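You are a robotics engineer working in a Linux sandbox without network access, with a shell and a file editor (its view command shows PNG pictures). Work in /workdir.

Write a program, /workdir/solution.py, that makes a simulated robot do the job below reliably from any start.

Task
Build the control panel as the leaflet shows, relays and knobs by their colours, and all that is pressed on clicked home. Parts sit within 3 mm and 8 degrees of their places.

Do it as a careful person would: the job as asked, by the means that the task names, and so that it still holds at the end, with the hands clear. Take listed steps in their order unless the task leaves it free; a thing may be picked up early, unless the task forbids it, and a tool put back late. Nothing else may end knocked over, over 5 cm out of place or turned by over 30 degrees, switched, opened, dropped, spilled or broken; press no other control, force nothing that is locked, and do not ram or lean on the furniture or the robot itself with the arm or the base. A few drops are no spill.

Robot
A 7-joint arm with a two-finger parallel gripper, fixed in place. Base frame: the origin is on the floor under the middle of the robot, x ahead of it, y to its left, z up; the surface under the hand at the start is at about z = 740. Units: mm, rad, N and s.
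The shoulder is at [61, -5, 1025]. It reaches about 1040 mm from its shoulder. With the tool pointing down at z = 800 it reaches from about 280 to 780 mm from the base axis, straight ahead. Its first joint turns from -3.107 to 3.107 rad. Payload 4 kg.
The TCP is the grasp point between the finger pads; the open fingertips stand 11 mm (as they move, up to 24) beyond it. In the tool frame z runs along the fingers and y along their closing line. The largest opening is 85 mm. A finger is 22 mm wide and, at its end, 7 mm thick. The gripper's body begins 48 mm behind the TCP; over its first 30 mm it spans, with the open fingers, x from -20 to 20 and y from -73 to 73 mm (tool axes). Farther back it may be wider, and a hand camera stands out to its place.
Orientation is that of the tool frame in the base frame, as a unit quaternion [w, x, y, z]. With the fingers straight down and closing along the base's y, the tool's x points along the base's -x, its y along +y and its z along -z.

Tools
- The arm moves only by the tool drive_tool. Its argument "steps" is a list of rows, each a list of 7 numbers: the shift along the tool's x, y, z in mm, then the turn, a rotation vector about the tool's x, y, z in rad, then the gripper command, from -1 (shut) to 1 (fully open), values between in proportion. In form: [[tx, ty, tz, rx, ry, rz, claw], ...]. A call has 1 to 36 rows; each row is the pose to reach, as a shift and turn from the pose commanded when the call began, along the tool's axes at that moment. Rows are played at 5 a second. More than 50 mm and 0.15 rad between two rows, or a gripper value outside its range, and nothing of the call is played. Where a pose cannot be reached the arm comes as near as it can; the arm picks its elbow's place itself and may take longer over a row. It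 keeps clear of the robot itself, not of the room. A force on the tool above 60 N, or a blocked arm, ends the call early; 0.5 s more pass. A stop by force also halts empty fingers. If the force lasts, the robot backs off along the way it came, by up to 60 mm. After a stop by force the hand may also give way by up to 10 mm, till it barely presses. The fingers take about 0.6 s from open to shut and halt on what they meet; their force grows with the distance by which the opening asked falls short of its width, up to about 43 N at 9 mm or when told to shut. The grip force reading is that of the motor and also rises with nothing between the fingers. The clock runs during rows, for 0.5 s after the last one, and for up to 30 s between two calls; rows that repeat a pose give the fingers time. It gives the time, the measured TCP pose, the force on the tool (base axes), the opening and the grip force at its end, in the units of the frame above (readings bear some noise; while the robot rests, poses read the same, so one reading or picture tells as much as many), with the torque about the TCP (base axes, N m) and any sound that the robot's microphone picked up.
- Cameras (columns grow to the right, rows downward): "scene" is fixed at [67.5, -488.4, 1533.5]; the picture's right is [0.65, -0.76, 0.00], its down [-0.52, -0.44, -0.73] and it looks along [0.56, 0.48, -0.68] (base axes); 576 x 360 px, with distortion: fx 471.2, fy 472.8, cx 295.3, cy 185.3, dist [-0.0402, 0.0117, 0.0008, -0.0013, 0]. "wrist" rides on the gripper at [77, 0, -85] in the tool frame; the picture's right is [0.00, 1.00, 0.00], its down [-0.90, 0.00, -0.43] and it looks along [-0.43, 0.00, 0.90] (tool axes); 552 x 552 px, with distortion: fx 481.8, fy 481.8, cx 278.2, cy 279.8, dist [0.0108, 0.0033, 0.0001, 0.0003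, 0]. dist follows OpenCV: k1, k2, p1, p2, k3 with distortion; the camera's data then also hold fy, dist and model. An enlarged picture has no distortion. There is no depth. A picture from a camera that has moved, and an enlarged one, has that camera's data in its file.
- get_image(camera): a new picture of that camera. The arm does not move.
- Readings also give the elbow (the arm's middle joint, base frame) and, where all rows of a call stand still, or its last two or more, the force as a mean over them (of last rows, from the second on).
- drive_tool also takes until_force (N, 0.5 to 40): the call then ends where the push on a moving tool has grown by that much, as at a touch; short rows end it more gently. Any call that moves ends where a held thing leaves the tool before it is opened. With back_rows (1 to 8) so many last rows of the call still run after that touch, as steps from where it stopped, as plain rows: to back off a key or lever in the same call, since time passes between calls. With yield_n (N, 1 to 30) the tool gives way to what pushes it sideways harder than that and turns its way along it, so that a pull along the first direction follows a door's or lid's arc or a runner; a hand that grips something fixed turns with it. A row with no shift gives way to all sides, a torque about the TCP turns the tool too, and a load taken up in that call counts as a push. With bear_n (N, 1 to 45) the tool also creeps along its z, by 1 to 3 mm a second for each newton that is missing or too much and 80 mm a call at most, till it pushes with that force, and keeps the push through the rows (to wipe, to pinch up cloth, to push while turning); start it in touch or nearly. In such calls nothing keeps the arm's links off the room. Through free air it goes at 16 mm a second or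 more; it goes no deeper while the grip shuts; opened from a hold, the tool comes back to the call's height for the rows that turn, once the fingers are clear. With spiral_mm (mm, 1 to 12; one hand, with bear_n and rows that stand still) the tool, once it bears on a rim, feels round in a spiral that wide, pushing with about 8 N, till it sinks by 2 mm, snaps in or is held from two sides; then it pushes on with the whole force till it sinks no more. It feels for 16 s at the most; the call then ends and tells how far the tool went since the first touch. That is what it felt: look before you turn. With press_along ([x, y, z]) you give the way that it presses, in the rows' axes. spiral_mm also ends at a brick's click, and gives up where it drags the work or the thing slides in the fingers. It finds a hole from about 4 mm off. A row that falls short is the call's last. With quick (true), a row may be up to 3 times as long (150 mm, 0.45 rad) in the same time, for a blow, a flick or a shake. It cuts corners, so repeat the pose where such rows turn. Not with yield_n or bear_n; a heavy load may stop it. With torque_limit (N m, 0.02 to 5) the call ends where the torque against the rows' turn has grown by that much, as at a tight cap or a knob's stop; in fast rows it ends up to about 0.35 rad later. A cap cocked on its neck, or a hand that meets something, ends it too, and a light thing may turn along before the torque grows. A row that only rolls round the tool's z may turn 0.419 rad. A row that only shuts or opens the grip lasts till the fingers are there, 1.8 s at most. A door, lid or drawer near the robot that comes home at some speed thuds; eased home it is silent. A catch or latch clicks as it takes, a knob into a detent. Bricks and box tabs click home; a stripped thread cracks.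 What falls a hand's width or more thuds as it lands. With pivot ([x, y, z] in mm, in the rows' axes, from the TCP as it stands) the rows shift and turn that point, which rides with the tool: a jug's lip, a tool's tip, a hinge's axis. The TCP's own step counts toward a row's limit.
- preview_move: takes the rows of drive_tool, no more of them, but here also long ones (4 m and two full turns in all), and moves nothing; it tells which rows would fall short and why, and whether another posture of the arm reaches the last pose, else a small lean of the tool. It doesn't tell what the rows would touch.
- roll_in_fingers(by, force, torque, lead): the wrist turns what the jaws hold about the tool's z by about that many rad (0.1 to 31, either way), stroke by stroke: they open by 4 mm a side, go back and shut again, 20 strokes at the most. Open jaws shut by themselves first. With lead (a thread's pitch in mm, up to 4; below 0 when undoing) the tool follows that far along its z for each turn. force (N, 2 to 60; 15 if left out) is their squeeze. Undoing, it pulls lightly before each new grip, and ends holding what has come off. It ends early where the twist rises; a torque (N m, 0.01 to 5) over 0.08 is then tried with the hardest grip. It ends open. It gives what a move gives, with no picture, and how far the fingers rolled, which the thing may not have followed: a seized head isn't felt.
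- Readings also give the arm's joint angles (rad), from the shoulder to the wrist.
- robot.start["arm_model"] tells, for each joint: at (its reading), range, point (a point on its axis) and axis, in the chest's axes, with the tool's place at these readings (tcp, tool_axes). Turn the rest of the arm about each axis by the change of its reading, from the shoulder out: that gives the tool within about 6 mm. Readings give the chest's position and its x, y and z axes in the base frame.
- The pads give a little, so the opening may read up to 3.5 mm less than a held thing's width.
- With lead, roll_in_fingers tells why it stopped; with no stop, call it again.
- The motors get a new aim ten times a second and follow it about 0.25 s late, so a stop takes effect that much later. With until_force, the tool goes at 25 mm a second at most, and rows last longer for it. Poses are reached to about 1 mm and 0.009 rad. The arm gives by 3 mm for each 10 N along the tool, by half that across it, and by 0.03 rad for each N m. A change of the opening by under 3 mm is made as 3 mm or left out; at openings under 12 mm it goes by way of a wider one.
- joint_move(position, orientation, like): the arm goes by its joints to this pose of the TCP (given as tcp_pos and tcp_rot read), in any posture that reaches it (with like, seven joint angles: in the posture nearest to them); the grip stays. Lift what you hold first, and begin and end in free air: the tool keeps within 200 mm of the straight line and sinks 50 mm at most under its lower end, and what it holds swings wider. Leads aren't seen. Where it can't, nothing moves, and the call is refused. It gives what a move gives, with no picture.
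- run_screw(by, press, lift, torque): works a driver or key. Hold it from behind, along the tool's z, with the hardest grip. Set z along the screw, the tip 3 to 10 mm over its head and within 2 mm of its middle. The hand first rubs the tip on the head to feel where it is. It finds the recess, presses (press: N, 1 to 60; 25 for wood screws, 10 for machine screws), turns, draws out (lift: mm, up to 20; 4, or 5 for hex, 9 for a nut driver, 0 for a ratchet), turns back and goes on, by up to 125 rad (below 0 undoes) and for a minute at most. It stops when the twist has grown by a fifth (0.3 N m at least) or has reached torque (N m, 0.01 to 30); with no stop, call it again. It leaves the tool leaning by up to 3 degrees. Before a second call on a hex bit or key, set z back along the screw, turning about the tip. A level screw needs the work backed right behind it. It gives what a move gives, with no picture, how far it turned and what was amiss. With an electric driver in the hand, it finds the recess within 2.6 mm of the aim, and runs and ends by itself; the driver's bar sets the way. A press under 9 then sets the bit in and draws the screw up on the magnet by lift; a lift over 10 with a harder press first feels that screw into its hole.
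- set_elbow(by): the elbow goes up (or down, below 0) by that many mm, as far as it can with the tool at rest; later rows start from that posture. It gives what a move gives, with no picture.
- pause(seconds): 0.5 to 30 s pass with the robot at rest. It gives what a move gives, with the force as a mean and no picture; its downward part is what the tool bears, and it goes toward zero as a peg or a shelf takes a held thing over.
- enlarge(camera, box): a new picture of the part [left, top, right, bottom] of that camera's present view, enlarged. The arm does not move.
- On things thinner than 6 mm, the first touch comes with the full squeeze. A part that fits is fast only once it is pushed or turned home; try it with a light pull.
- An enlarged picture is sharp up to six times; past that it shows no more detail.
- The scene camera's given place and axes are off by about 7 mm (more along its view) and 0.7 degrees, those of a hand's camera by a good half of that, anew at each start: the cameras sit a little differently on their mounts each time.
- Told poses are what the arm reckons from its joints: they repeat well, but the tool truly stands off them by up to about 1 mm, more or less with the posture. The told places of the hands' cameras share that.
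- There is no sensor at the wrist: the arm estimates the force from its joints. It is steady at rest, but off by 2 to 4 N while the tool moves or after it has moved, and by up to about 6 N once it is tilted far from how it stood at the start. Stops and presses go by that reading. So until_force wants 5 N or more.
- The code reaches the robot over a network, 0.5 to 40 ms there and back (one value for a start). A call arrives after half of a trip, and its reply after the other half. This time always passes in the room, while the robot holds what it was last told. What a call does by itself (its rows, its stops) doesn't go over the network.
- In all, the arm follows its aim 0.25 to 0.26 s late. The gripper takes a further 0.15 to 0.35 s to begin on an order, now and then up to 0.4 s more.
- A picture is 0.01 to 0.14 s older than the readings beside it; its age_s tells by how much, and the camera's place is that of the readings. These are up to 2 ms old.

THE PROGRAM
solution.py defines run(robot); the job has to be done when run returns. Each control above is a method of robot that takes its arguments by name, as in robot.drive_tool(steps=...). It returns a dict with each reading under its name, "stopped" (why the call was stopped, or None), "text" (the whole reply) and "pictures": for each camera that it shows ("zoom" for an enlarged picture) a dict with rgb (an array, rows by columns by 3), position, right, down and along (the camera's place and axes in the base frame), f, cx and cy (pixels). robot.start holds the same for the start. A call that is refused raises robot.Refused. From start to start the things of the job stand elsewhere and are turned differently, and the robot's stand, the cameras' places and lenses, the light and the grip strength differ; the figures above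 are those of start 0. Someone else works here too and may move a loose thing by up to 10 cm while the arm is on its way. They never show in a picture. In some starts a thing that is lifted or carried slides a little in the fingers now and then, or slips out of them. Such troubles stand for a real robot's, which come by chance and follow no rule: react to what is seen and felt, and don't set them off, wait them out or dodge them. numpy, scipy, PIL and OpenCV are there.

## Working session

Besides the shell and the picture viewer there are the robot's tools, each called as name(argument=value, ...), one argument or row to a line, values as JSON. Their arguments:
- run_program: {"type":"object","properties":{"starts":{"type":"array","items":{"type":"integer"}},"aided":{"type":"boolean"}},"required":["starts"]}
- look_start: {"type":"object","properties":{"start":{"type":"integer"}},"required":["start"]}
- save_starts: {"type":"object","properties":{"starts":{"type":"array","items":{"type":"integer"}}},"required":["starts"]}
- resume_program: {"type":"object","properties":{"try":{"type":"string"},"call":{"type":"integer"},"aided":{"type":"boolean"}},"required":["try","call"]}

Start 0 reads:
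clock: 0.0
tcp_pos: [500.6, 210.9, 999.9]
tcp_rot: [0.0, -0.001, 1.0, 0.0]
contact_force: [0.0, 0.0, 0.0]
torque: [0.0, 0.0, 0.0]
finger_gap: 85.2
grip_force: 0.1
joint angles: [0.096, 0.529, -0.574, 1.389, 0.288, 1.307, 2.459]
elbow: [269.2, 14.0, 1390.0]
chest position: [-0.1, 0.1, 1024.8]
chest axes: [[1.0, 0.0004, 0.0], [-0.0004, 1.0, 0.0], [0.0, 0.0, 1.0]]
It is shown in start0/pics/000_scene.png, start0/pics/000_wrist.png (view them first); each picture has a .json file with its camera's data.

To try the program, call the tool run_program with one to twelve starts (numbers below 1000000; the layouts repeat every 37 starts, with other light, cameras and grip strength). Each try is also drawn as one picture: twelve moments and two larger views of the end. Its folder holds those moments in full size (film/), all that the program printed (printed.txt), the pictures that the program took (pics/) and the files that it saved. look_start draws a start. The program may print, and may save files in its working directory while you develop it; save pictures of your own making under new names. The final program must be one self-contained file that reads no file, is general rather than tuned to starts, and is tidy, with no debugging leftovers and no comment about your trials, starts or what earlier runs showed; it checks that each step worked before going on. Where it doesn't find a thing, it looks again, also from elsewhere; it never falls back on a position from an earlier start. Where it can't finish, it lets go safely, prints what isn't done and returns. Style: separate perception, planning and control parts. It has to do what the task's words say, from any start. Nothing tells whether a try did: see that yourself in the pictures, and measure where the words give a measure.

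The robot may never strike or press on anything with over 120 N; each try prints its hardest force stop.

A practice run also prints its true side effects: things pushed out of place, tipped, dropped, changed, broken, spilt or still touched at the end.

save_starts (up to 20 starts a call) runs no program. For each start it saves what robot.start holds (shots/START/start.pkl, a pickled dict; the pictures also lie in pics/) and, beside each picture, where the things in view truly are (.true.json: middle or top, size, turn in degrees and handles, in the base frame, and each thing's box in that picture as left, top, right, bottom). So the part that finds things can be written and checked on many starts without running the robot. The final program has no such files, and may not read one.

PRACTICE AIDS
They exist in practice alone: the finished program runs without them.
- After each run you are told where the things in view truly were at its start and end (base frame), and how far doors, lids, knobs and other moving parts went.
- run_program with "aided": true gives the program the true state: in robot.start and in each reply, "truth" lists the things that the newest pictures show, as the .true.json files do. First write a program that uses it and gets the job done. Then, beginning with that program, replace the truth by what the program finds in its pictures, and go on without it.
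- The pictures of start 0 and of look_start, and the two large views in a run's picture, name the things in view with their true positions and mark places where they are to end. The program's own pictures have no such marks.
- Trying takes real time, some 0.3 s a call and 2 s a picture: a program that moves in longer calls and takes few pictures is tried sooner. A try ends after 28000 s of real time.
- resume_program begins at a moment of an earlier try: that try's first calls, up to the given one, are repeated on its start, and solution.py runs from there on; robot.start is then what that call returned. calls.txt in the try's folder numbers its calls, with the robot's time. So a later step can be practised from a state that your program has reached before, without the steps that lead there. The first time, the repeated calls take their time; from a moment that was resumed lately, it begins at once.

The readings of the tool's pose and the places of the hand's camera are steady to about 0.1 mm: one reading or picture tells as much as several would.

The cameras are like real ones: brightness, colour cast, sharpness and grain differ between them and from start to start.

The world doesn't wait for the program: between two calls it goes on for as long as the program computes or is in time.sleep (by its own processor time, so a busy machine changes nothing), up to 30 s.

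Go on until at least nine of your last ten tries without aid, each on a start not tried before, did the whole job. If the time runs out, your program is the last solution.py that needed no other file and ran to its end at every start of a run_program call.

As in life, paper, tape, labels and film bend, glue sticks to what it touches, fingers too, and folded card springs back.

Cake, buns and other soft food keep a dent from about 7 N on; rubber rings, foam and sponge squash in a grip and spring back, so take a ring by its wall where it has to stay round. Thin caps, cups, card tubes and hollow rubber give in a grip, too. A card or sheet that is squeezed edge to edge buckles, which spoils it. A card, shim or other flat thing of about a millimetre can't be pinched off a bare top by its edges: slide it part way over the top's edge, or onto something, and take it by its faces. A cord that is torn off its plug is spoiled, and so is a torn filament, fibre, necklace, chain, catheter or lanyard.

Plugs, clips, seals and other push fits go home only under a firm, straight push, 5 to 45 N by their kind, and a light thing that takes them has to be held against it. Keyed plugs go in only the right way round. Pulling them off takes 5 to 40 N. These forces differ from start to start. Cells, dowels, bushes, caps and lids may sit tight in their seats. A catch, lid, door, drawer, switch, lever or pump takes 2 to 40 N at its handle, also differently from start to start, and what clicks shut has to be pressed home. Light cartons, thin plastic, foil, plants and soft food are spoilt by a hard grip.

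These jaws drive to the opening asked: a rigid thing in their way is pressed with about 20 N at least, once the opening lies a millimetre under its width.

```bash
cd /workdir && ls -laR . | head -50 && cat start0/pics/*.json
```

```text
.:
total 16
drwxr-xr-x  4 agent agent 4096 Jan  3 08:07 .
drwxr-xr-x 22 root  root  4096 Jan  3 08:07 ..
drwxr-xr-x  2 agent agent 4096 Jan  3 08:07 pics
drwxr-xr-x  3 agent agent 4096 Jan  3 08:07 start0

./pics:
total 8
drwxr-xr-x 2 agent agent 4096 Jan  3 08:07 .
drwxr-xr-x 4 agent agent 4096 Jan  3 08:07 ..

./start0:
total 12
drwxr-xr-x 3 agent agent 4096 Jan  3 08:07 .
drwxr-xr-x 4 agent agent 4096 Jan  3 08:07 ..
drwxr-xr-x 2 agent agent 4096 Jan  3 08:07 pics

./start0/pics:
total 664
drwxr-xr-x 2 agent agent   4096 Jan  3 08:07 .
drwxr-xr-x 3 agent agent   4096 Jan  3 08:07 ..
-rw-r--r-- 1 agent agent    275 Jan  1  1970 000_scene.json
-rw-r--r-- 1 agent agent 292644 Jan  1  1970 000_scene.png
-rw-r--r-- 1 agent agent    272 Jan  1  1970 000_wrist.json
-rw-r--r-- 1 agent agent 365457 Jan  1  1970 000_wrist.png
{"position": [67.5, -488.4, 1533.5], "right": [0.6501, -0.7598, 0.0], "down": [-0.5186, -0.4437, -0.7309], "along": [0.5553, 0.4752, -0.6825], "f": 471.2, "cx": 295.3, "cy": 185.3, "fy": 472.8, "dist": [-0.0402, 0.0117, 0.0008, -0.0013, 0], "model": "radial", "age_s": 0.033}{"position": [423.3, 210.4, 1085.8], "right": [-0.0006, 1.0, -0.0005], "down": [0.9024, 0.0007, 0.4309], "along": [0.4309, -0.0002, -0.9024], "f": 481.8, "cx": 278.2, "cy": 279.8, "fy": 481.8, "dist": [0.0108, 0.0033, 0.0001, 0.0003, 0], "model": "radial", "age_s": 0.052}
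```

View /workdir/start0/pics/000_scene.png

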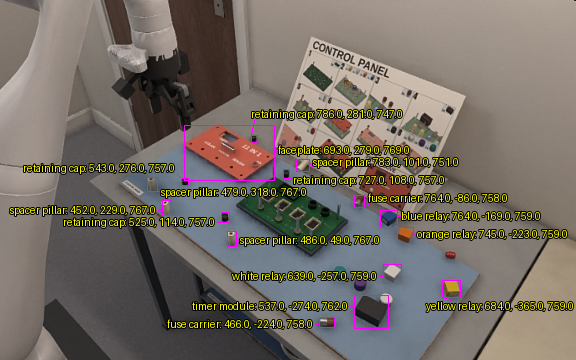

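View /workdir/start0/pics/000_wrist.png

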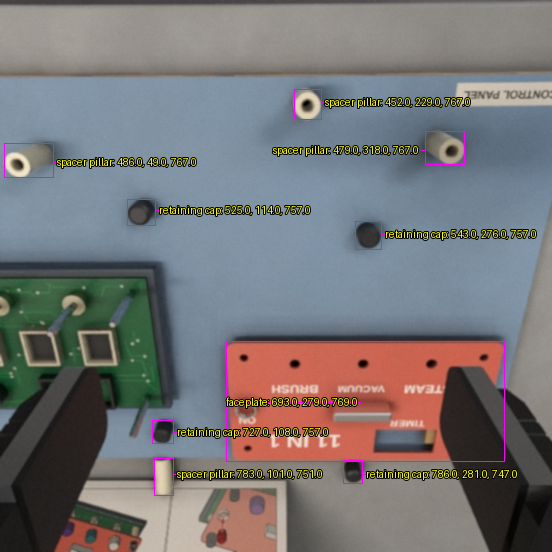

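save_starts(
  starts=[0,1,2,3,4,5,6,7,8,9,10,11],
)

```text
shots/0: start.pkl, pics/000_scene.true.json, pics/000_wrist.true.json
shots/1: start.pkl, pics/000_scene.true.json, pics/000_wrist.true.json
shots/2: start.pkl, pics/000_scene.true.json, pics/000_wrist.true.json
shots/3: start.pkl, pics/000_scene.true.json, pics/000_wrist.true.json
shots/4: start.pkl, pics/000_scene.true.json, pics/000_wrist.true.json
shots/5: start.pkl, pics/000_scene.true.json, pics/000_wrist.true.json
shots/6: start.pkl, pics/000_scene.true.json, pics/000_wrist.true.json
shots/7: start.pkl, pics/000_scene.true.json, pics/000_wrist.true.json
shots/8: start.pkl, pics/000_scene.true.json, pics/000_wrist.true.json
shots/9: start.pkl, pics/000_scene.true.json, pics/000_wrist.true.json
shots/10: start.pkl, pics/000_scene.true.json, pics/000_wrist.true.json
shots/11: start.pkl, pics/000_scene.true.json, pics/000_wrist.true.json
```

```bash
cd /workdir && nproc && free -g && python3 -c "
import sys,cv2,scipy,numpy,PIL;print(sys.version,cv2.__version__,scipy.__version__,numpy.__version__,PIL.__version__)"; pip list 2>/dev/null | head -60
```

```text
2
               total        used        free      shared  buff/cache   available
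Mem:               3           0           3           0           0           3
Swap:              0           0           0
3.13.15 (main, Aug  5 2026, 12:25:43) [GCC 15.3.0] 4.12.0 1.16.1 2.3.5 12.3.0
```

```bash
cd /workdir && ls shots/0 shots/0/pics && cat shots/0/pics/000_scene.true.json && echo && cat shots/0/pics/000_wrist.true.json && python3 -c "
import pickle
d=pickle.load(open('shots/0/start.pkl','rb'))
for k,v in d.items():
    if k=='pictures':
        for c,p in v.items(): print(c,{kk:(vv if kk!='rgb' else vv.shape) for kk,vv in p.items()})
    else: print(k,v)
"
```

```text
shots/0:
pics
start.pkl

shots/0/pics:
000_scene.json
000_scene.png
000_scene.true.json
000_wrist.json
000_wrist.png
000_wrist.true.json
{"time_s": 0.0, "things": [{"name": "spacer pillar", "centre": [486.0, 49.0, 767.0], "size": [15.0, 15.0, 34.0], "yaw": -101.0, "tilt": 0, "foot_top_z": [750.0, 784.0], "box": [227, 231, 236, 246]}, {"name": "spacer pillar", "centre": [452.0, 229.0, 767.0], "size": [15.0, 15.0, 34.0], "yaw": 58.0, "tilt": 0, "foot_top_z": [750.0, 784.0], "box": [162, 200, 171, 215]}, {"name": "spacer pillar", "centre": [783.0, 101.0, 751.0], "size": [15.0, 15.0, 34.0], "yaw": -96.0, "tilt": 75, "foot_top_z": [737.0, 765.0], "box": [296, 159, 309, 171]}, {"name": "spacer pillar", "centre": [479.0, 318.0, 767.0], "size": [15.0, 15.0, 34.0], "yaw": -1.0, "tilt": 0, "foot_top_z": [750.0, 784.0], "box": [147, 177, 157, 191]}, {"name": "faceplate", "centre": [693.0, 279.0, 769.0], "size": [220.0, 124.0, 19.0], "yaw": -90.0, "tilt": 0, "foot_top_z": [760.0, 779.0], "box": [184, 125, 274, 180]}, {"name": "blue relay", "centre": [764.0, -169.0, 759.0], "size": [18.0, 24.0, 27.0], "yaw": -5.0, "tilt": 90, "foot_top_z": [750.0, 768.0], "box": [380, 210, 397, 227]}, {"name": "orange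 relay", "centre": [745.0, -223.0, 759.0], "size": [18.0, 24.0, 27.0], "yaw": -49.0, "tilt": 90, "foot_top_z": [750.0, 768.0], "box": [397, 227, 413, 243]}, {"name": "white relay", "centre": [639.0, -257.0, 759.0], "size": [18.0, 24.0, 27.0], "yaw": 0.0, "tilt": 90, "foot_top_z": [750.0, 768.0], "box": [383, 264, 401, 283]}, {"name": "yellow relay", "centre": [684.0, -365.0, 759.0], "size": [18.0, 24.0, 27.0], "yaw": 27.0, "tilt": 90, "foot_top_z": [750.0, 768.0], "box": [442, 280, 460, 297]}, {"name": "fuse carrier", "centre": [764.0, -86.0, 758.0], "size": [17.0, 17.0, 27.0], "yaw": 168.0, "tilt": 90, "foot_top_z": [750.0, 767.0], "box": [354, 195, 364, 207]}, {"name": "fuse carrier", "centre": [466.0, -224.0, 758.0], "size": [17.0, 17.0, 27.0], "yaw": 118.0, "tilt": 90, "foot_top_z": [750.0, 767.0], "box": [319, 317, 334, 327]}, {"name": "timer module", "centre": [537.0, -274.0, 762.0], "size": [50.0, 24.0, 36.0], "yaw": 98.0, "tilt": 90, "foot_top_z": [750.0, 774.0], "box": [354, 295, 388, 328]}, {"name": "retaining cap", "centre": [525.0, 114.0, 757.0], "size": [16.0, 16.0, 15.0], "yaw": 104.0, "tilt": 0, "foot_top_z": [750.0, 765.0], "box": [221, 212, 229, 222]}, {"name": "retaining cap", "centre": [543.0, 276.0, 757.0], "size": [16.0, 16.0, 15.0], "yaw": -100.0, "tilt": 0, "foot_top_z": [750.0, 765.0], "box": [181, 178, 188, 185]}, {"name": "retaining cap", "centre": [786.0, 281.0, 747.0], "size": [16.0, 16.0, 15.0], "yaw": -54.0, "tilt": 0, "foot_top_z": [740.0, 755.0], "box": [251, 135, 257, 142]}, {"name": "retaining cap", "centre": [727.0, 108.0, 757.0], "size": [16.0, 16.0, 15.0], "yaw": -175.0, "tilt": 0, "foot_top_z": [750.0, 765.0], "box": [283, 169, 289, 178]}]}
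{"time_s": 0.0, "things": [{"name": "spacer pillar", "centre": [486.0, 49.0, 767.0], "size": [15.0, 15.0, 34.0], "yaw": -101.0, "tilt": 0, "foot_top_z": [750.0, 784.0], "box": [4, 143, 53, 177]}, {"name": "spacer pillar", "centre": [452.0, 229.0, 767.0], "size": [15.0, 15.0, 34.0], "yaw": 58.0, "tilt": 0, "foot_top_z": [750.0, 784.0], "box": [294, 89, 321, 119]}, {"name": "spacer pillar", "centre": [783.0, 101.0, 751.0], "size": [15.0, 15.0, 34.0], "yaw": -96.0, "tilt": 75, "foot_top_z": [737.0, 765.0], "box": [154, 458, 173, 495]}, {"name": "spacer pillar", "centre": [479.0, 318.0, 767.0], "size": [15.0, 15.0, 34.0], "yaw": -1.0, "tilt": 0, "foot_top_z": [750.0, 784.0], "box": [425, 131, 464, 164]}, {"name": "faceplate", "centre": [693.0, 279.0, 769.0], "size": [220.0, 124.0, 19.0], "yaw": -90.0, "tilt": 0, "foot_top_z": [760.0, 779.0], "box": [226, 341, 504, 461]}, {"name": "blue relay", "centre": [764.0, -169.0, 759.0], "size": [18.0, 24.0, 27.0], "yaw": -5.0, "tilt": 90, "foot_top_z": [750.0, 768.0]}, {"name": "orange relay", "centre": [745.0, -223.0, 759.0], "size": [18.0, 24.0, 27.0], "yaw": -49.0, "tilt": 90, "foot_top_z": [750.0, 768.0]}, {"name": "white relay", "centre": [639.0, -257.0, 759.0], "size": [18.0, 24.0, 27.0], "yaw": 0.0, "tilt": 90, "foot_top_z": [750.0, 768.0]}, {"name": "yellow relay", "centre": [684.0, -365.0, 759.0], "size": [18.0, 24.0, 27.0], "yaw": 27.0, "tilt": 90, "foot_top_z": [750.0, 768.0]}, {"name": "fuse carrier", "centre": [764.0, -86.0, 758.0], "size": [17.0, 17.0, 27.0], "yaw": 168.0, "tilt": 90, "foot_top_z": [750.0, 767.0]}, {"name": "fuse carrier", "centre": [466.0, -224.0, 758.0], "size": [17.0, 17.0, 27.0], "yaw": 118.0, "tilt": 90, "foot_top_z": [750.0, 767.0]}, {"name": "timer module", "centre": [537.0, -274.0, 762.0], "size":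 [50.0, 24.0, 36.0], "yaw": 98.0, "tilt": 90, "foot_top_z": [750.0, 774.0]}, {"name": "retaining cap", "centre": [525.0, 114.0, 757.0], "size": [16.0, 16.0, 15.0], "yaw": 104.0, "tilt": 0, "foot_top_z": [750.0, 765.0], "box": [127, 199, 155, 225]}, {"name": "retaining cap", "centre": [543.0, 276.0, 757.0], "size": [16.0, 16.0, 15.0], "yaw": -100.0, "tilt": 0, "foot_top_z": [750.0, 765.0], "box": [355, 221, 381, 249]}, {"name": "retaining cap", "centre": [786.0, 281.0, 747.0], "size": [16.0, 16.0, 15.0], "yaw": -54.0, "tilt": 0, "foot_top_z": [740.0, 755.0], "box": [343, 460, 362, 483]}, {"name": "retaining cap", "centre": [727.0, 108.0, 757.0], "size": [16.0, 16.0, 15.0], "yaw": -175.0, "tilt": 0, "foot_top_z": [750.0, 765.0], "box": [152, 420, 173, 443]}]}stopped None
text clock: 0.0
tcp_pos: [500.6, 210.9, 999.9]
tcp_rot: [0.0, -0.001, 1.0, 0.0]
contact_force: [0.0, 0.0, 0.0]
torque: [0.0, 0.0, 0.0]
finger_gap: 85.2
grip_force: 0.1
joint angles: [0.096, 0.529, -0.574, 1.389, 0.288, 1.307, 2.459]
elbow: [269.2, 14.0, 1390.0]
chest position: [-0.1, 0.1, 1024.8]
chest axes: [[1.0, 0.0004, 0.0], [-0.0004, 1.0, 0.0], [0.0, 0.0, 1.0]]
clock 0.0
tcp_pos [500.6, 210.9, 999.9]
tcp_rot [0.0, -0.001, 1.0, 0.0]
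contact_force [0.0, 0.0, 0.0]
torque [0.0, 0.0, 0.0]
finger_gap 85.2
grip_force 0.1
joint angles [0.096, 0.529, -0.574, 1.389, 0.288, 1.307, 2.459]
elbow [269.2, 14.0, 1390.0]
chest position [-0.1, 0.1, 1024.8]
chest axes [[1.0, 0.0004, 0.0], [-0.0004, 1.0, 0.0], [0.0, 0.0, 1.0]]
scene {'position': array([  67.5, -488.4, 1533.5]), 'right': array([ 0.6501, -0.7598,  0.    ]), 'down': array([-0.5186, -0.4437, -0.7309]), 'along': array([ 0.5553,  0.4752, -0.6825]), 'f': 471.2, 'cx': 295.3, 'cy': 185.3, 'fy': 472.8, 'dist': array([-0.0402,  0.0117,  0.0008, -0.0013,  0.    ]), 'model': 'radial', 'age_s': 0.033, 'rgb': (360, 576, 3)}
wrist {'position': array([ 423.3,  210.4, 1085.8]), 'right': array([-6.e-04,  1.e+00, -5.e-04]), 'down': array([9.024e-01, 7.000e-04, 4.309e-01]), 'along': array([ 4.309e-01, -2.000e-04, -9.024e-01]), 'f': 481.8, 'cx': 278.2, 'cy': 279.8, 'fy': 481.8, 'dist': array([0.0108, 0.0033, 0.0001, 0.0003, 0.    ]), 'model': 'radial', 'age_s': 0.052, 'rgb': (552, 552, 3)}
arm_model {'at': [0.09669, 0.52953, -0.57439, 1.38858, 0.28833, 1.30778, 2.45899], 'range': [[-3.05433, 3.05433], [-2.19911, 2.19911], [-3.05433, 3.05433], [0.03491, 2.53073], [-3.05433, 3.05433], [-2.04204, 2.04204], [-3.05433, 3.05433]], 'point': [[60.0, 0.0, -128.4], [60.5, -5.4, 0.0], [166.9, -1.4, 181.6], [269.2, 13.9, 364.9], [421.7, 145.9, 312.3], [500.9, 210.6, 284.7], [500.7, 210.7, 117.2]], 'axis': [[0.0, 0.0, 1.0], [-0.0966, 0.9953, 0.0], [-0.5028, -0.0488, -0.863], [-0.5478, 0.7903, 0.2745], [-0.7487, -0.6095, 0.2607], [-0.6314, 0.7755, 0.0], [0.0005, 0.0005, 1.0]], 'slides': [False, False, False, False, False, False, False], 'tcp': [500.7, 210.6, -24.8], 'tool_axes': [[-1.0, -0.0007, 0.0005], [-0.0007, 1.0, -0.0005], [-0.0005, -0.0005, -1.0]]}
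```

```bash
cd /workdir && mkdir -p view && python3 -c "
import pickle,numpy as np
from PIL import Image
ims=[pickle.load(open(f'shots/{i}/start.pkl','rb'))['pictures']['scene']['rgb'] for i in range(12)]
g=np.vstack([np.hstack(ims[r*3:r*3+3]) for r in range(4)])
Image.fromarray(g).save('view/scenes.png')
ims=[pickle.load(open(f'shots/{i}/start.pkl','rb'))['pictures']['wrist']['rgb'] for i in range(12)]
g=np.vstack([np.hstack(ims[r*4:r*4+4]) for r in range(3)])
Image.fromarray(g).save('view/wrists.png')
for i in range(12):
    d=pickle.load(open(f'shots/{i}/start.pkl','rb'))
    print(i,d['tcp_pos'],d['tcp_rot'],d['chest position'],d['chest axes'][0],d['pictures']['scene']['position'],d['pictures']['scene']['along'],d['pictures']['scene']['f'],d['pictures']['wrist']['f'],d['pictures']['wrist']['position'],d['pictures']['wrist']['along'])
"
```

```text
0 [500.6, 210.9, 999.9] [0.0, -0.001, 1.0, 0.0] [-0.1, 0.1, 1024.8] [1.0, 0.0004, 0.0] [  67.5 -488.4 1533.5] [ 0.5553  0.4752 -0.6825] 471.2 481.8 [ 423.3  210.4 1085.8] [ 4.309e-01 -2.000e-04 -9.024e-01]
1 [397.2, 305.0, 1038.2] [0.0, 0.0, 1.0, 0.0] [-0.1, 0.1, 1024.9] [1.0, 0.0, 0.0] [ -22.3 -553.8 1542.8] [ 0.4916  0.5143 -0.7027] 433.3 481.8 [ 319.7  304.6 1123.8] [ 4.310e-01  4.000e-04 -9.023e-01]
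2 [332.4, -360.1, 1056.2] [0.0, 0.0, 1.0, 0.0] [-0.2, -0.1, 1024.9] [1.0, 0.0004, 0.0] [  27.8  430.1 1567. ] [ 0.3971 -0.4925 -0.7744] 359.5 481.8 [ 254.9 -360.5 1141.7] [ 0.43    0.     -0.9028]
3 [511.9, -181.6, 996.8] [0.001, -0.001, 1.0, 0.0] [-0.2, 0.1, 1024.8] [1.0, 0.0004, 0.0] [ 205.8  542.6 1565.2] [ 0.3301 -0.5038 -0.7983] 397.7 481.8 [ 434.3 -182.  1082.3] [ 4.315e-01  9.000e-04 -9.021e-01]
4 [458.4, 291.6, 1068.0] [0.0, -0.001, 1.0, 0.0] [0.0, 0.1, 1024.6] [1.0, 0.0004, 0.0] [ 120.2 -647.2 1473.8] [ 0.4278  0.6186 -0.6591] 419.6 481.8 [ 381.7  291.2 1152.2] [ 0.4303  0.     -0.9026]
5 [454.7, 150.6, 1097.7] [0.001, 0.0, 1.0, 0.001] [0.0, -0.1, 1024.9] [1.0, 0.0004, 0.0] [ -56.2  681.4 1412.9] [ 0.6097 -0.5326 -0.587 ] 444.8 481.8 [ 377.1  150.3 1183.1] [ 4.319e-01  8.000e-04 -9.019e-01]
6 [338.4, -315.1, 1083.4] [0.0, 0.0, 1.0, 0.0] [-0.1, 0.1, 1024.8] [1.0, 0.0004, 0.0] [  77.2  462.4 1600. ] [ 0.4242 -0.4601 -0.78  ] 354.1 481.8 [ 261.3 -315.5 1169.2] [ 4.318e-01 -2.000e-04 -9.020e-01]
7 [441.6, -128.5, 1039.1] [0.0, 0.0, 1.0, 0.0] [-0.2, 0.0, 1024.6] [1.0, 0.0004, 0.0] [ 176.1  578.9 1641.9] [ 0.2913 -0.4674 -0.8347] 353.1 481.8 [ 364.  -128.7 1124.6] [ 4.295e-01  6.000e-04 -9.031e-01]
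8 [287.8, -311.7, 1085.3] [0.001, -0.001, 1.0, 0.001] [0.1, 0.1, 1024.8] [1.0, 0.0004, 0.0] [-142.1  598.5 1802.1] [ 0.5018 -0.4574 -0.7342] 471.2 481.8 [ 210.4 -312.6 1170.8] [ 0.4307  0.0031 -0.9025]
9 [352.6, -295.2, 1034.3] [0.002, -0.001, 1.0, 0.001] [-0.1, -0.0, 1024.8] [1.0, 0.0004, 0.0] [ 114.6  548.3 1568.8] [ 0.4131 -0.5874 -0.6959] 418.8 481.8 [ 274.9 -295.7 1119.6] [ 0.4346  0.001  -0.9007]
10 [287.1, -359.4, 1068.2] [0.0, 0.0, 1.0, 0.0] [-0.1, -0.0, 1024.7] [1.0, 0.0004, 0.0] [ -82.3  772.5 1749.6] [ 0.4168 -0.6039 -0.6794] 471.2 481.8 [ 209.8 -359.7 1154.1] [ 4.309e-01 -3.000e-04 -9.025e-01]
11 [439.2, 276.7, 1083.5] [0.0, 0.0, 1.0, 0.0] [0.1, -0.1, 1024.6] [1.0, 0.0, 0.0] [   3.3  796.7 1356.7] [ 0.4039 -0.7265 -0.5559] 412.2 481.8 [ 361.9  276.4 1169. ] [ 4.289e-01 -1.000e-04 -9.034e-01]
```

View /workdir/view/scenes.png

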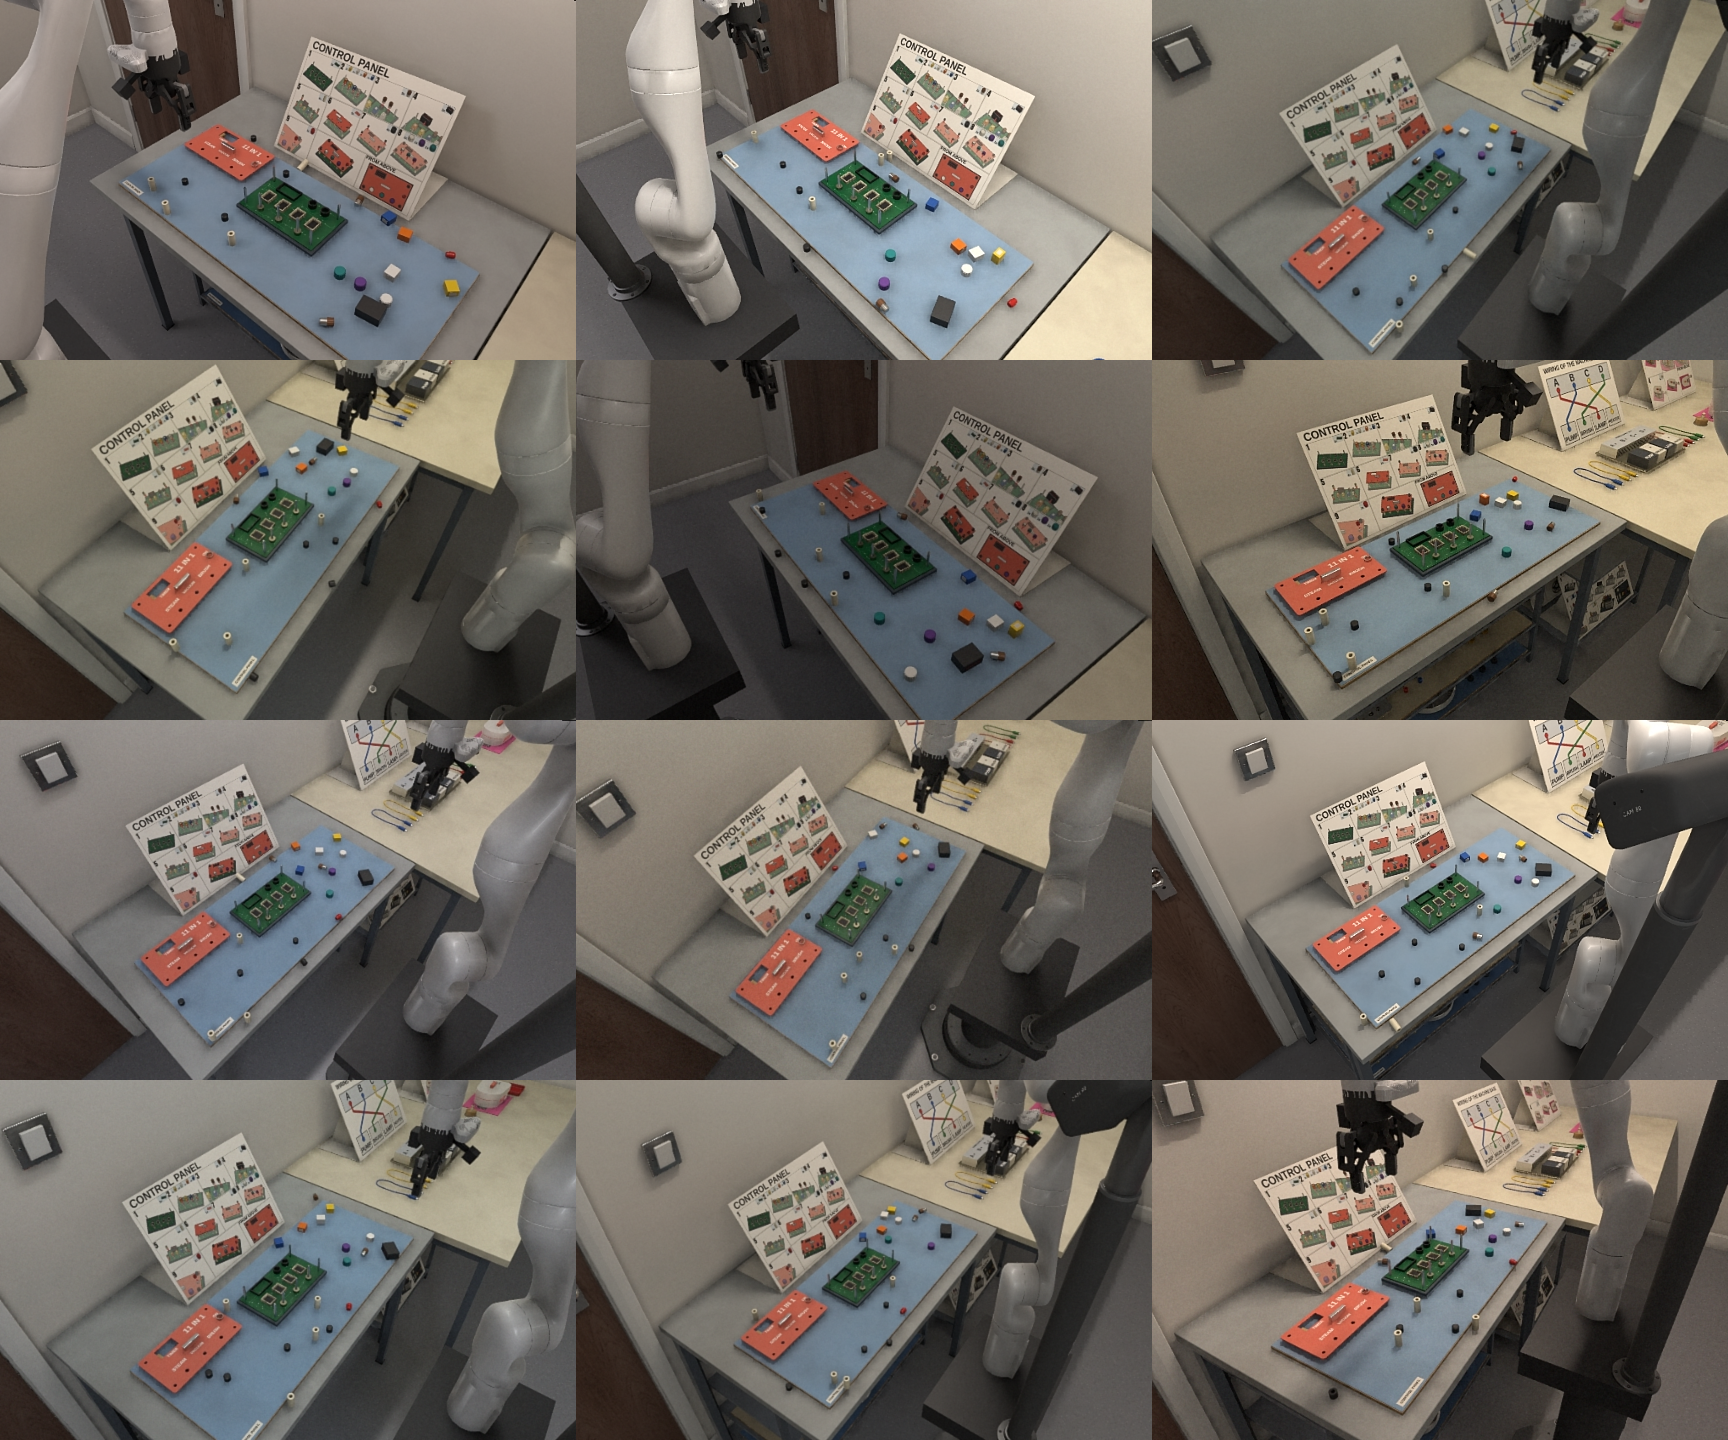

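View /workdir/view/wrists.png

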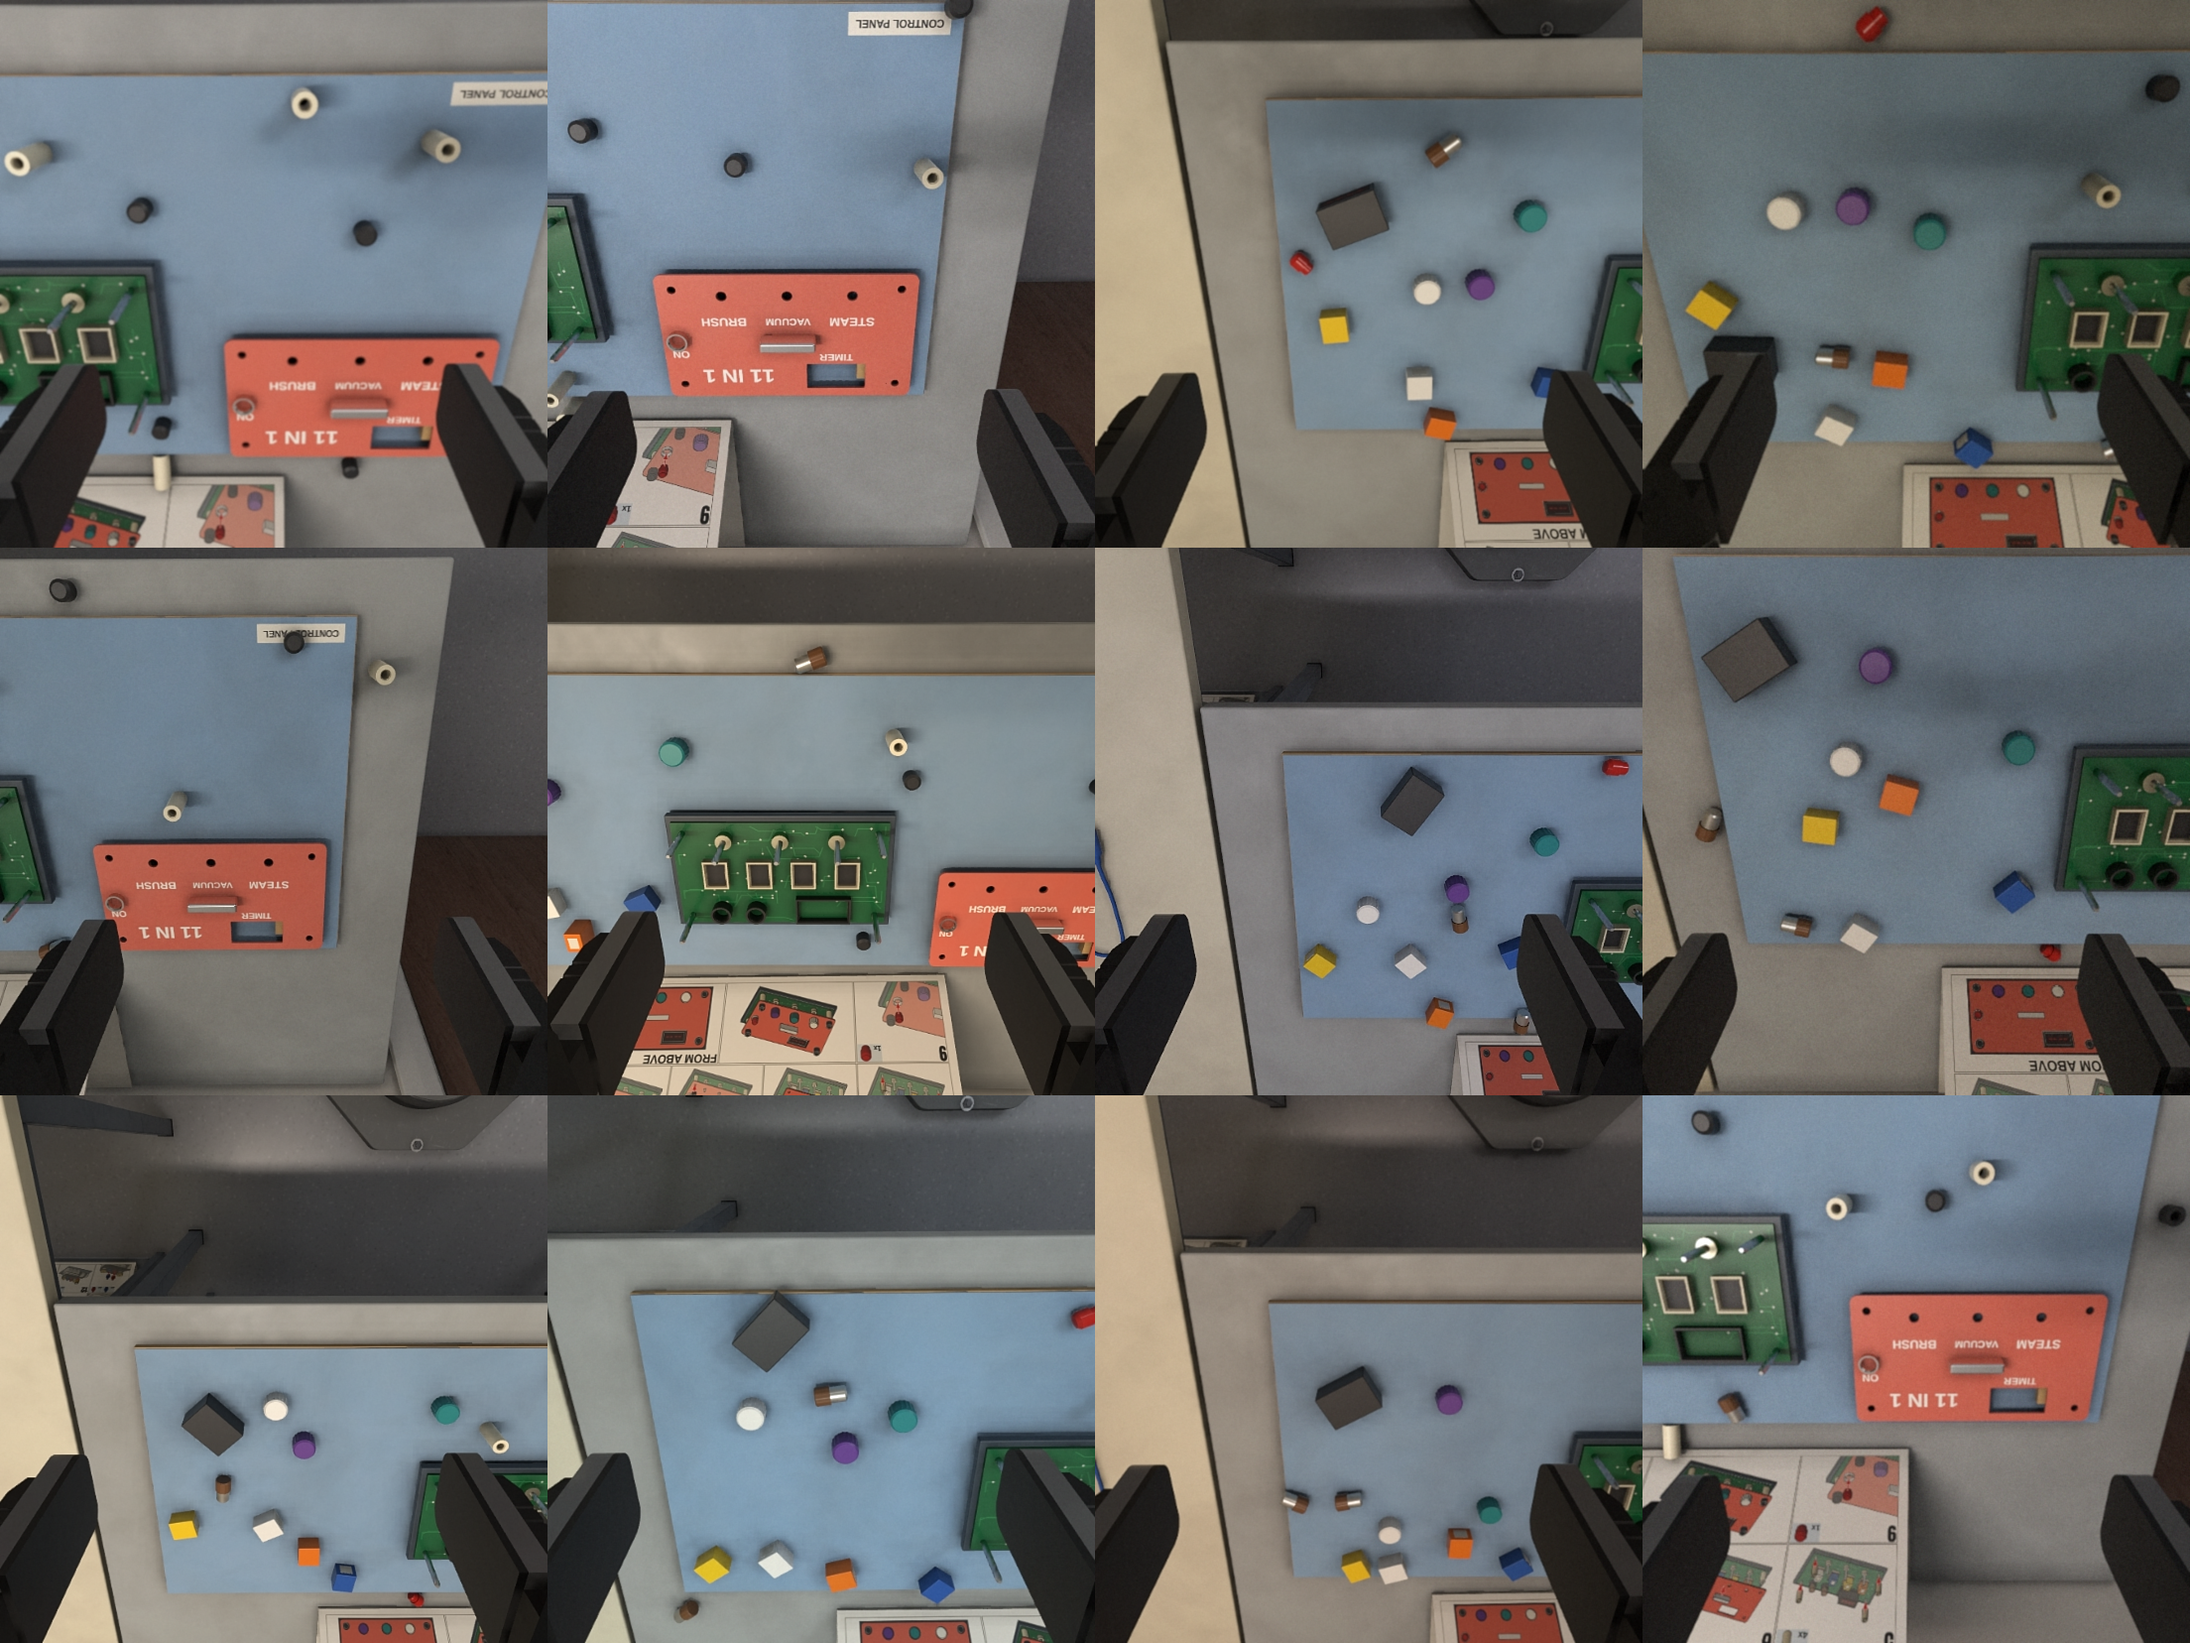

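```bash
cd /workdir && mkdir -p dev && cat > dev/base.py <<'EOF'
import numpy as np, pickle, json
from scipy.spatial.transform import Rotation as Rot
from PIL import Image

def quat_to_R(q): return Rot.from_quat([q[1],q[2],q[3],q[0]]).as_matrix()
def R_to_quat(R):
    x,y,z,w=Rot.from_matrix(R).as_quat(); return [w,x,y,z]
DOWN=np.diag([-1.,1,-1])
def rz(a): return Rot.from_rotvec([0,0,a]).as_matrix()
def ry(a): return Rot.from_rotvec([0,a,0]).as_matrix()
def rx(a): return Rot.from_rotvec([a,0,0]).as_matrix()
class Arm:
    def __init__(s,robot):
        s.r=robot; s.last=robot.start
        s.p=np.array(robot.start['tcp_pos'],float); s.R=quat_to_R(robot.start['tcp_rot']); s.claw=1.0
    def go(s,p,R=None,claw=None,step=40,hold=1,**kw):
        R=s.R if R is None else R
        if claw is not None: s.claw=claw
        p=np.array(p,float)
        d=s.R.T@(p-s.p); rv=Rot.from_matrix(s.R.T@R).as_rotvec()
        n=int(max(1,np.ceil(np.linalg.norm(d)/step),np.ceil(np.linalg.norm(rv)/0.13)))
        rows=[[*(d*k/n),*(rv*k/n),s.claw] for k in range(1,n+1)]
        rows+= [rows[-1]]*hold
        s.last=s.r.drive_tool(steps=[[float(v) for v in r] for r in rows],**kw)
        s.p,s.R=p,R
        return s.last
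def save(name,pic):
    Image.fromarray(pic['rgb']).save(name+'.png')
    pickle.dump(pic,open(name+'.pkl','wb'))
EOF
cat dev/base.py > solution.py; cat >> solution.py <<'EOF'
def run(robot):
    import time
    a=Arm(robot)
    print(json.dumps(robot.start.get('truth')))
    t=time.time()
    r=a.go([620,0,960],ry(-0.5)@DOWN)
    print(time.time()-t); print(r['text']); print(r.keys(), r['pictures'].keys())
    t=time.time()
    r=robot.get_image(camera='wrist'); save('leaf',r['pictures']['wrist']); print(r['text'],time.time()-t)
    print(json.dumps(r.get('truth')))
    k=0
    for y in (0,140,280):
        for x in (0,120,240,360):
            t=time.time()
            r=robot.enlarge(camera='wrist',box=[x,y,x+190,y+190]); save(f'leafz{k}',r['pictures']['zoom']); k+=1
    print(r['text'],time.time()-t, {k:(v if k!='rgb' else v.shape) for k,v in r['pictures']['zoom'].items()})
    r=a.go([600,0,900],DOWN)
    r=robot.get_image(camera='wrist'); save('board',r['pictures']['wrist'])
    print(json.dumps(r.get('truth')))
EOF
```

```text
(no output)
```

run_program(
  starts=[0],
  aided=true,
)

```text
start 0: the program ran to its end; ended at 7 s after 16 calls; force stops 0; side effects: none; picture: runs/002_start0/film.png
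truly, at the start (base frame, mm): spacer pillar middle [486.0, 49.0, 767.0], turned -101.0 degrees; spacer pillar middle [452.0, 229.0, 767.0], turned 58.0 degrees; spacer pillar middle [783.0, 101.0, 751.0], turned -96.0 degrees; spacer pillar middle [479.0, 318.0, 767.0], turned -1.0 degrees; faceplate middle [693.0, 279.0, 769.0], turned -90.0 degrees; blue relay middle [764.0, -169.0, 759.0], turned -5.0 degrees; orange relay middle [745.0, -223.0, 759.0], turned -49.0 degrees; white relay middle [639.0, -257.0, 759.0], turned 0.0 degrees; yellow relay middle [684.0, -365.0, 759.0], turned 27.0 degrees; fuse carrier middle [764.0, -86.0, 758.0], turned 168.0 degrees; fuse carrier middle [466.0, -224.0, 758.0], turned 118.0 degrees; timer module middle [537.0, -274.0, 762.0], turned 98.0 degrees; retaining cap middle [525.0, 114.0, 757.0], turned 104.0 degrees; retaining cap middle [543.0, 276.0, 757.0], turned -100.0 degrees; retaining cap middle [786.0, 281.0, 747.0], turned -54.0 degrees; retaining cap middle [727.0, 108.0, 757.0], turned -175.0 degrees
truly, at the end (base frame, mm): spacer pillar middle [486.0, 49.0, 767.0], turned -101.0 degrees; spacer pillar middle [452.0, 229.0, 767.0], turned 58.0 degrees; spacer pillar middle [783.0, 101.0, 751.0], turned -96.0 degrees; spacer pillar middle [479.0, 318.0, 767.0], turned -1.0 degrees; faceplate middle [693.0, 279.0, 769.0], turned -90.0 degrees; blue relay middle [764.0, -169.0, 759.0], turned -5.0 degrees; orange relay middle [745.0, -223.0, 759.0], turned -49.0 degrees; white relay middle [639.0, -257.0, 759.0], turned 0.0 degrees; yellow relay middle [684.0, -365.0, 759.0], turned 27.0 degrees; fuse carrier middle [764.0, -86.0, 758.0], turned 168.0 degrees; fuse carrier middle [466.0, -224.0, 758.0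], turned 118.0 degrees; timer module middle [537.0, -274.0, 762.0], turned 98.0 degrees; retaining cap middle [525.0, 114.0, 757.0], turned 104.0 degrees; retaining cap middle [543.0, 276.0, 757.0], turned -100.0 degrees; retaining cap middle [727.0, 108.0, 757.0], turned -175.0 degrees; teal knob middle [571.0, -176.0, 759.0], turned -105.0 degrees
ay([-0.e+00,  1.e+00, -7.e-04]), 'down': array([5.898e-01, 5.000e-04, 8.076e-01]), 'along': array([ 8.076e-01, -4.000e-04, -5.898e-01]), 'f': 1402.9, 'cx': -236.9, 'cy': -0.6, 'age_s': 0.024, 'rgb': (552, 552, 3)}
[{"name": "spacer pillar", "centre": [486.0, 49.0, 767.0], "size": [15.0, 15.0, 34.0], "yaw": -101.0, "tilt": 0, "foot_top_z": [750.0, 784.0]}, {"name": "spacer pillar", "centre": [452.0, 229.0, 767.0], "size": [15.0, 15.0, 34.0], "yaw": 58.0, "tilt": 0, "foot_top_z": [750.0, 784.0]}, {"name": "spacer pillar", "centre": [783.0, 101.0, 751.0], "size": [15.0, 15.0, 34.0], "yaw": -96.0, "tilt": 75, "foot_top_z": [737.0, 765.0]}, {"name": "spacer pillar", "centre": [479.0, 318.0, 767.0], "size": [15.0, 15.0, 34.0], "yaw": -1.0, "tilt": 0, "foot_top_z": [750.0, 784.0]}, {"name": "faceplate", "centre": [693.0, 279.0, 769.0], "size": [220.0, 124.0, 19.0], "yaw": -90.0, "tilt": 0, "foot_top_z": [760.0, 779.0]}, {"name": "blue relay", "centre": [764.0, -169.0, 759.0], "size": [18.0, 24.0, 27.0], "yaw": -5.0, "tilt": 90, "foot_top_z": [750.0, 768.0]}, {"name": "orange relay", "centre": [745.0, -223.0, 759.0], "size": [18.0, 24.0, 27.0], "yaw": -49.0, "tilt": 90, "foot_top_z": [750.0, 768.0]}, {"name": "white relay", "centre": [639.0, -257.0, 759.0], "size": [18.0, 24.0, 27.0], "yaw": 0.0, "tilt": 90, "foot_top_z": [750.0, 768.0]}, {"name": "yellow relay", "centre": [684.0, -365.0, 759.0], "size": [18.0, 24.0, 27.0], "yaw": 27.0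, "tilt": 90, "foot_top_z": [750.0, 768.0]}, {"name": "fuse carrier", "centre": [764.0, -86.0, 758.0], "size": [17.0, 17.0, 27.0], "yaw": 168.0, "tilt": 90, "foot_top_z": [750.0, 767.0]}, {"name": "fuse carrier", "centre": [466.0, -224.0, 758.0], "size": [17.0, 17.0, 27.0], "yaw": 118.0, "tilt": 90, "foot_top_z": [750.0, 767.0]}, {"name": "timer module", "centre": [537.0, -274.0, 762.0], "size": [50.0, 24.0, 36.0], "yaw": 98.0, "tilt": 90, "foot_top_z": [750.0, 774.0]}, {"name": "retaining cap", "centre": [525.0, 114.0, 757.0], "size": [16.0, 16.0, 15.0], "yaw": 104.0, "tilt": 0, "foot_top_z": [750.0, 765.0]}, {"name": "retaining cap", "centre": [543.0, 276.0, 757.0], "size": [16.0, 16.0, 15.0], "yaw": -100.0, "tilt": 0, "foot_top_z": [750.0, 765.0]}, {"name": "retaining cap", "centre": [786.0, 281.0, 747.0], "size": [16.0, 16.0, 15.0], "yaw": -54.0, "tilt": 0, "foot_top_z": [740.0, 755.0]}, {"name": "retaining cap", "centre": [727.0, 108.0, 757.0], "size": [16.0, 16.0, 15.0], "yaw": -175.0, "tilt": 0, "foot_top_z": [750.0, 765.0]}]
```

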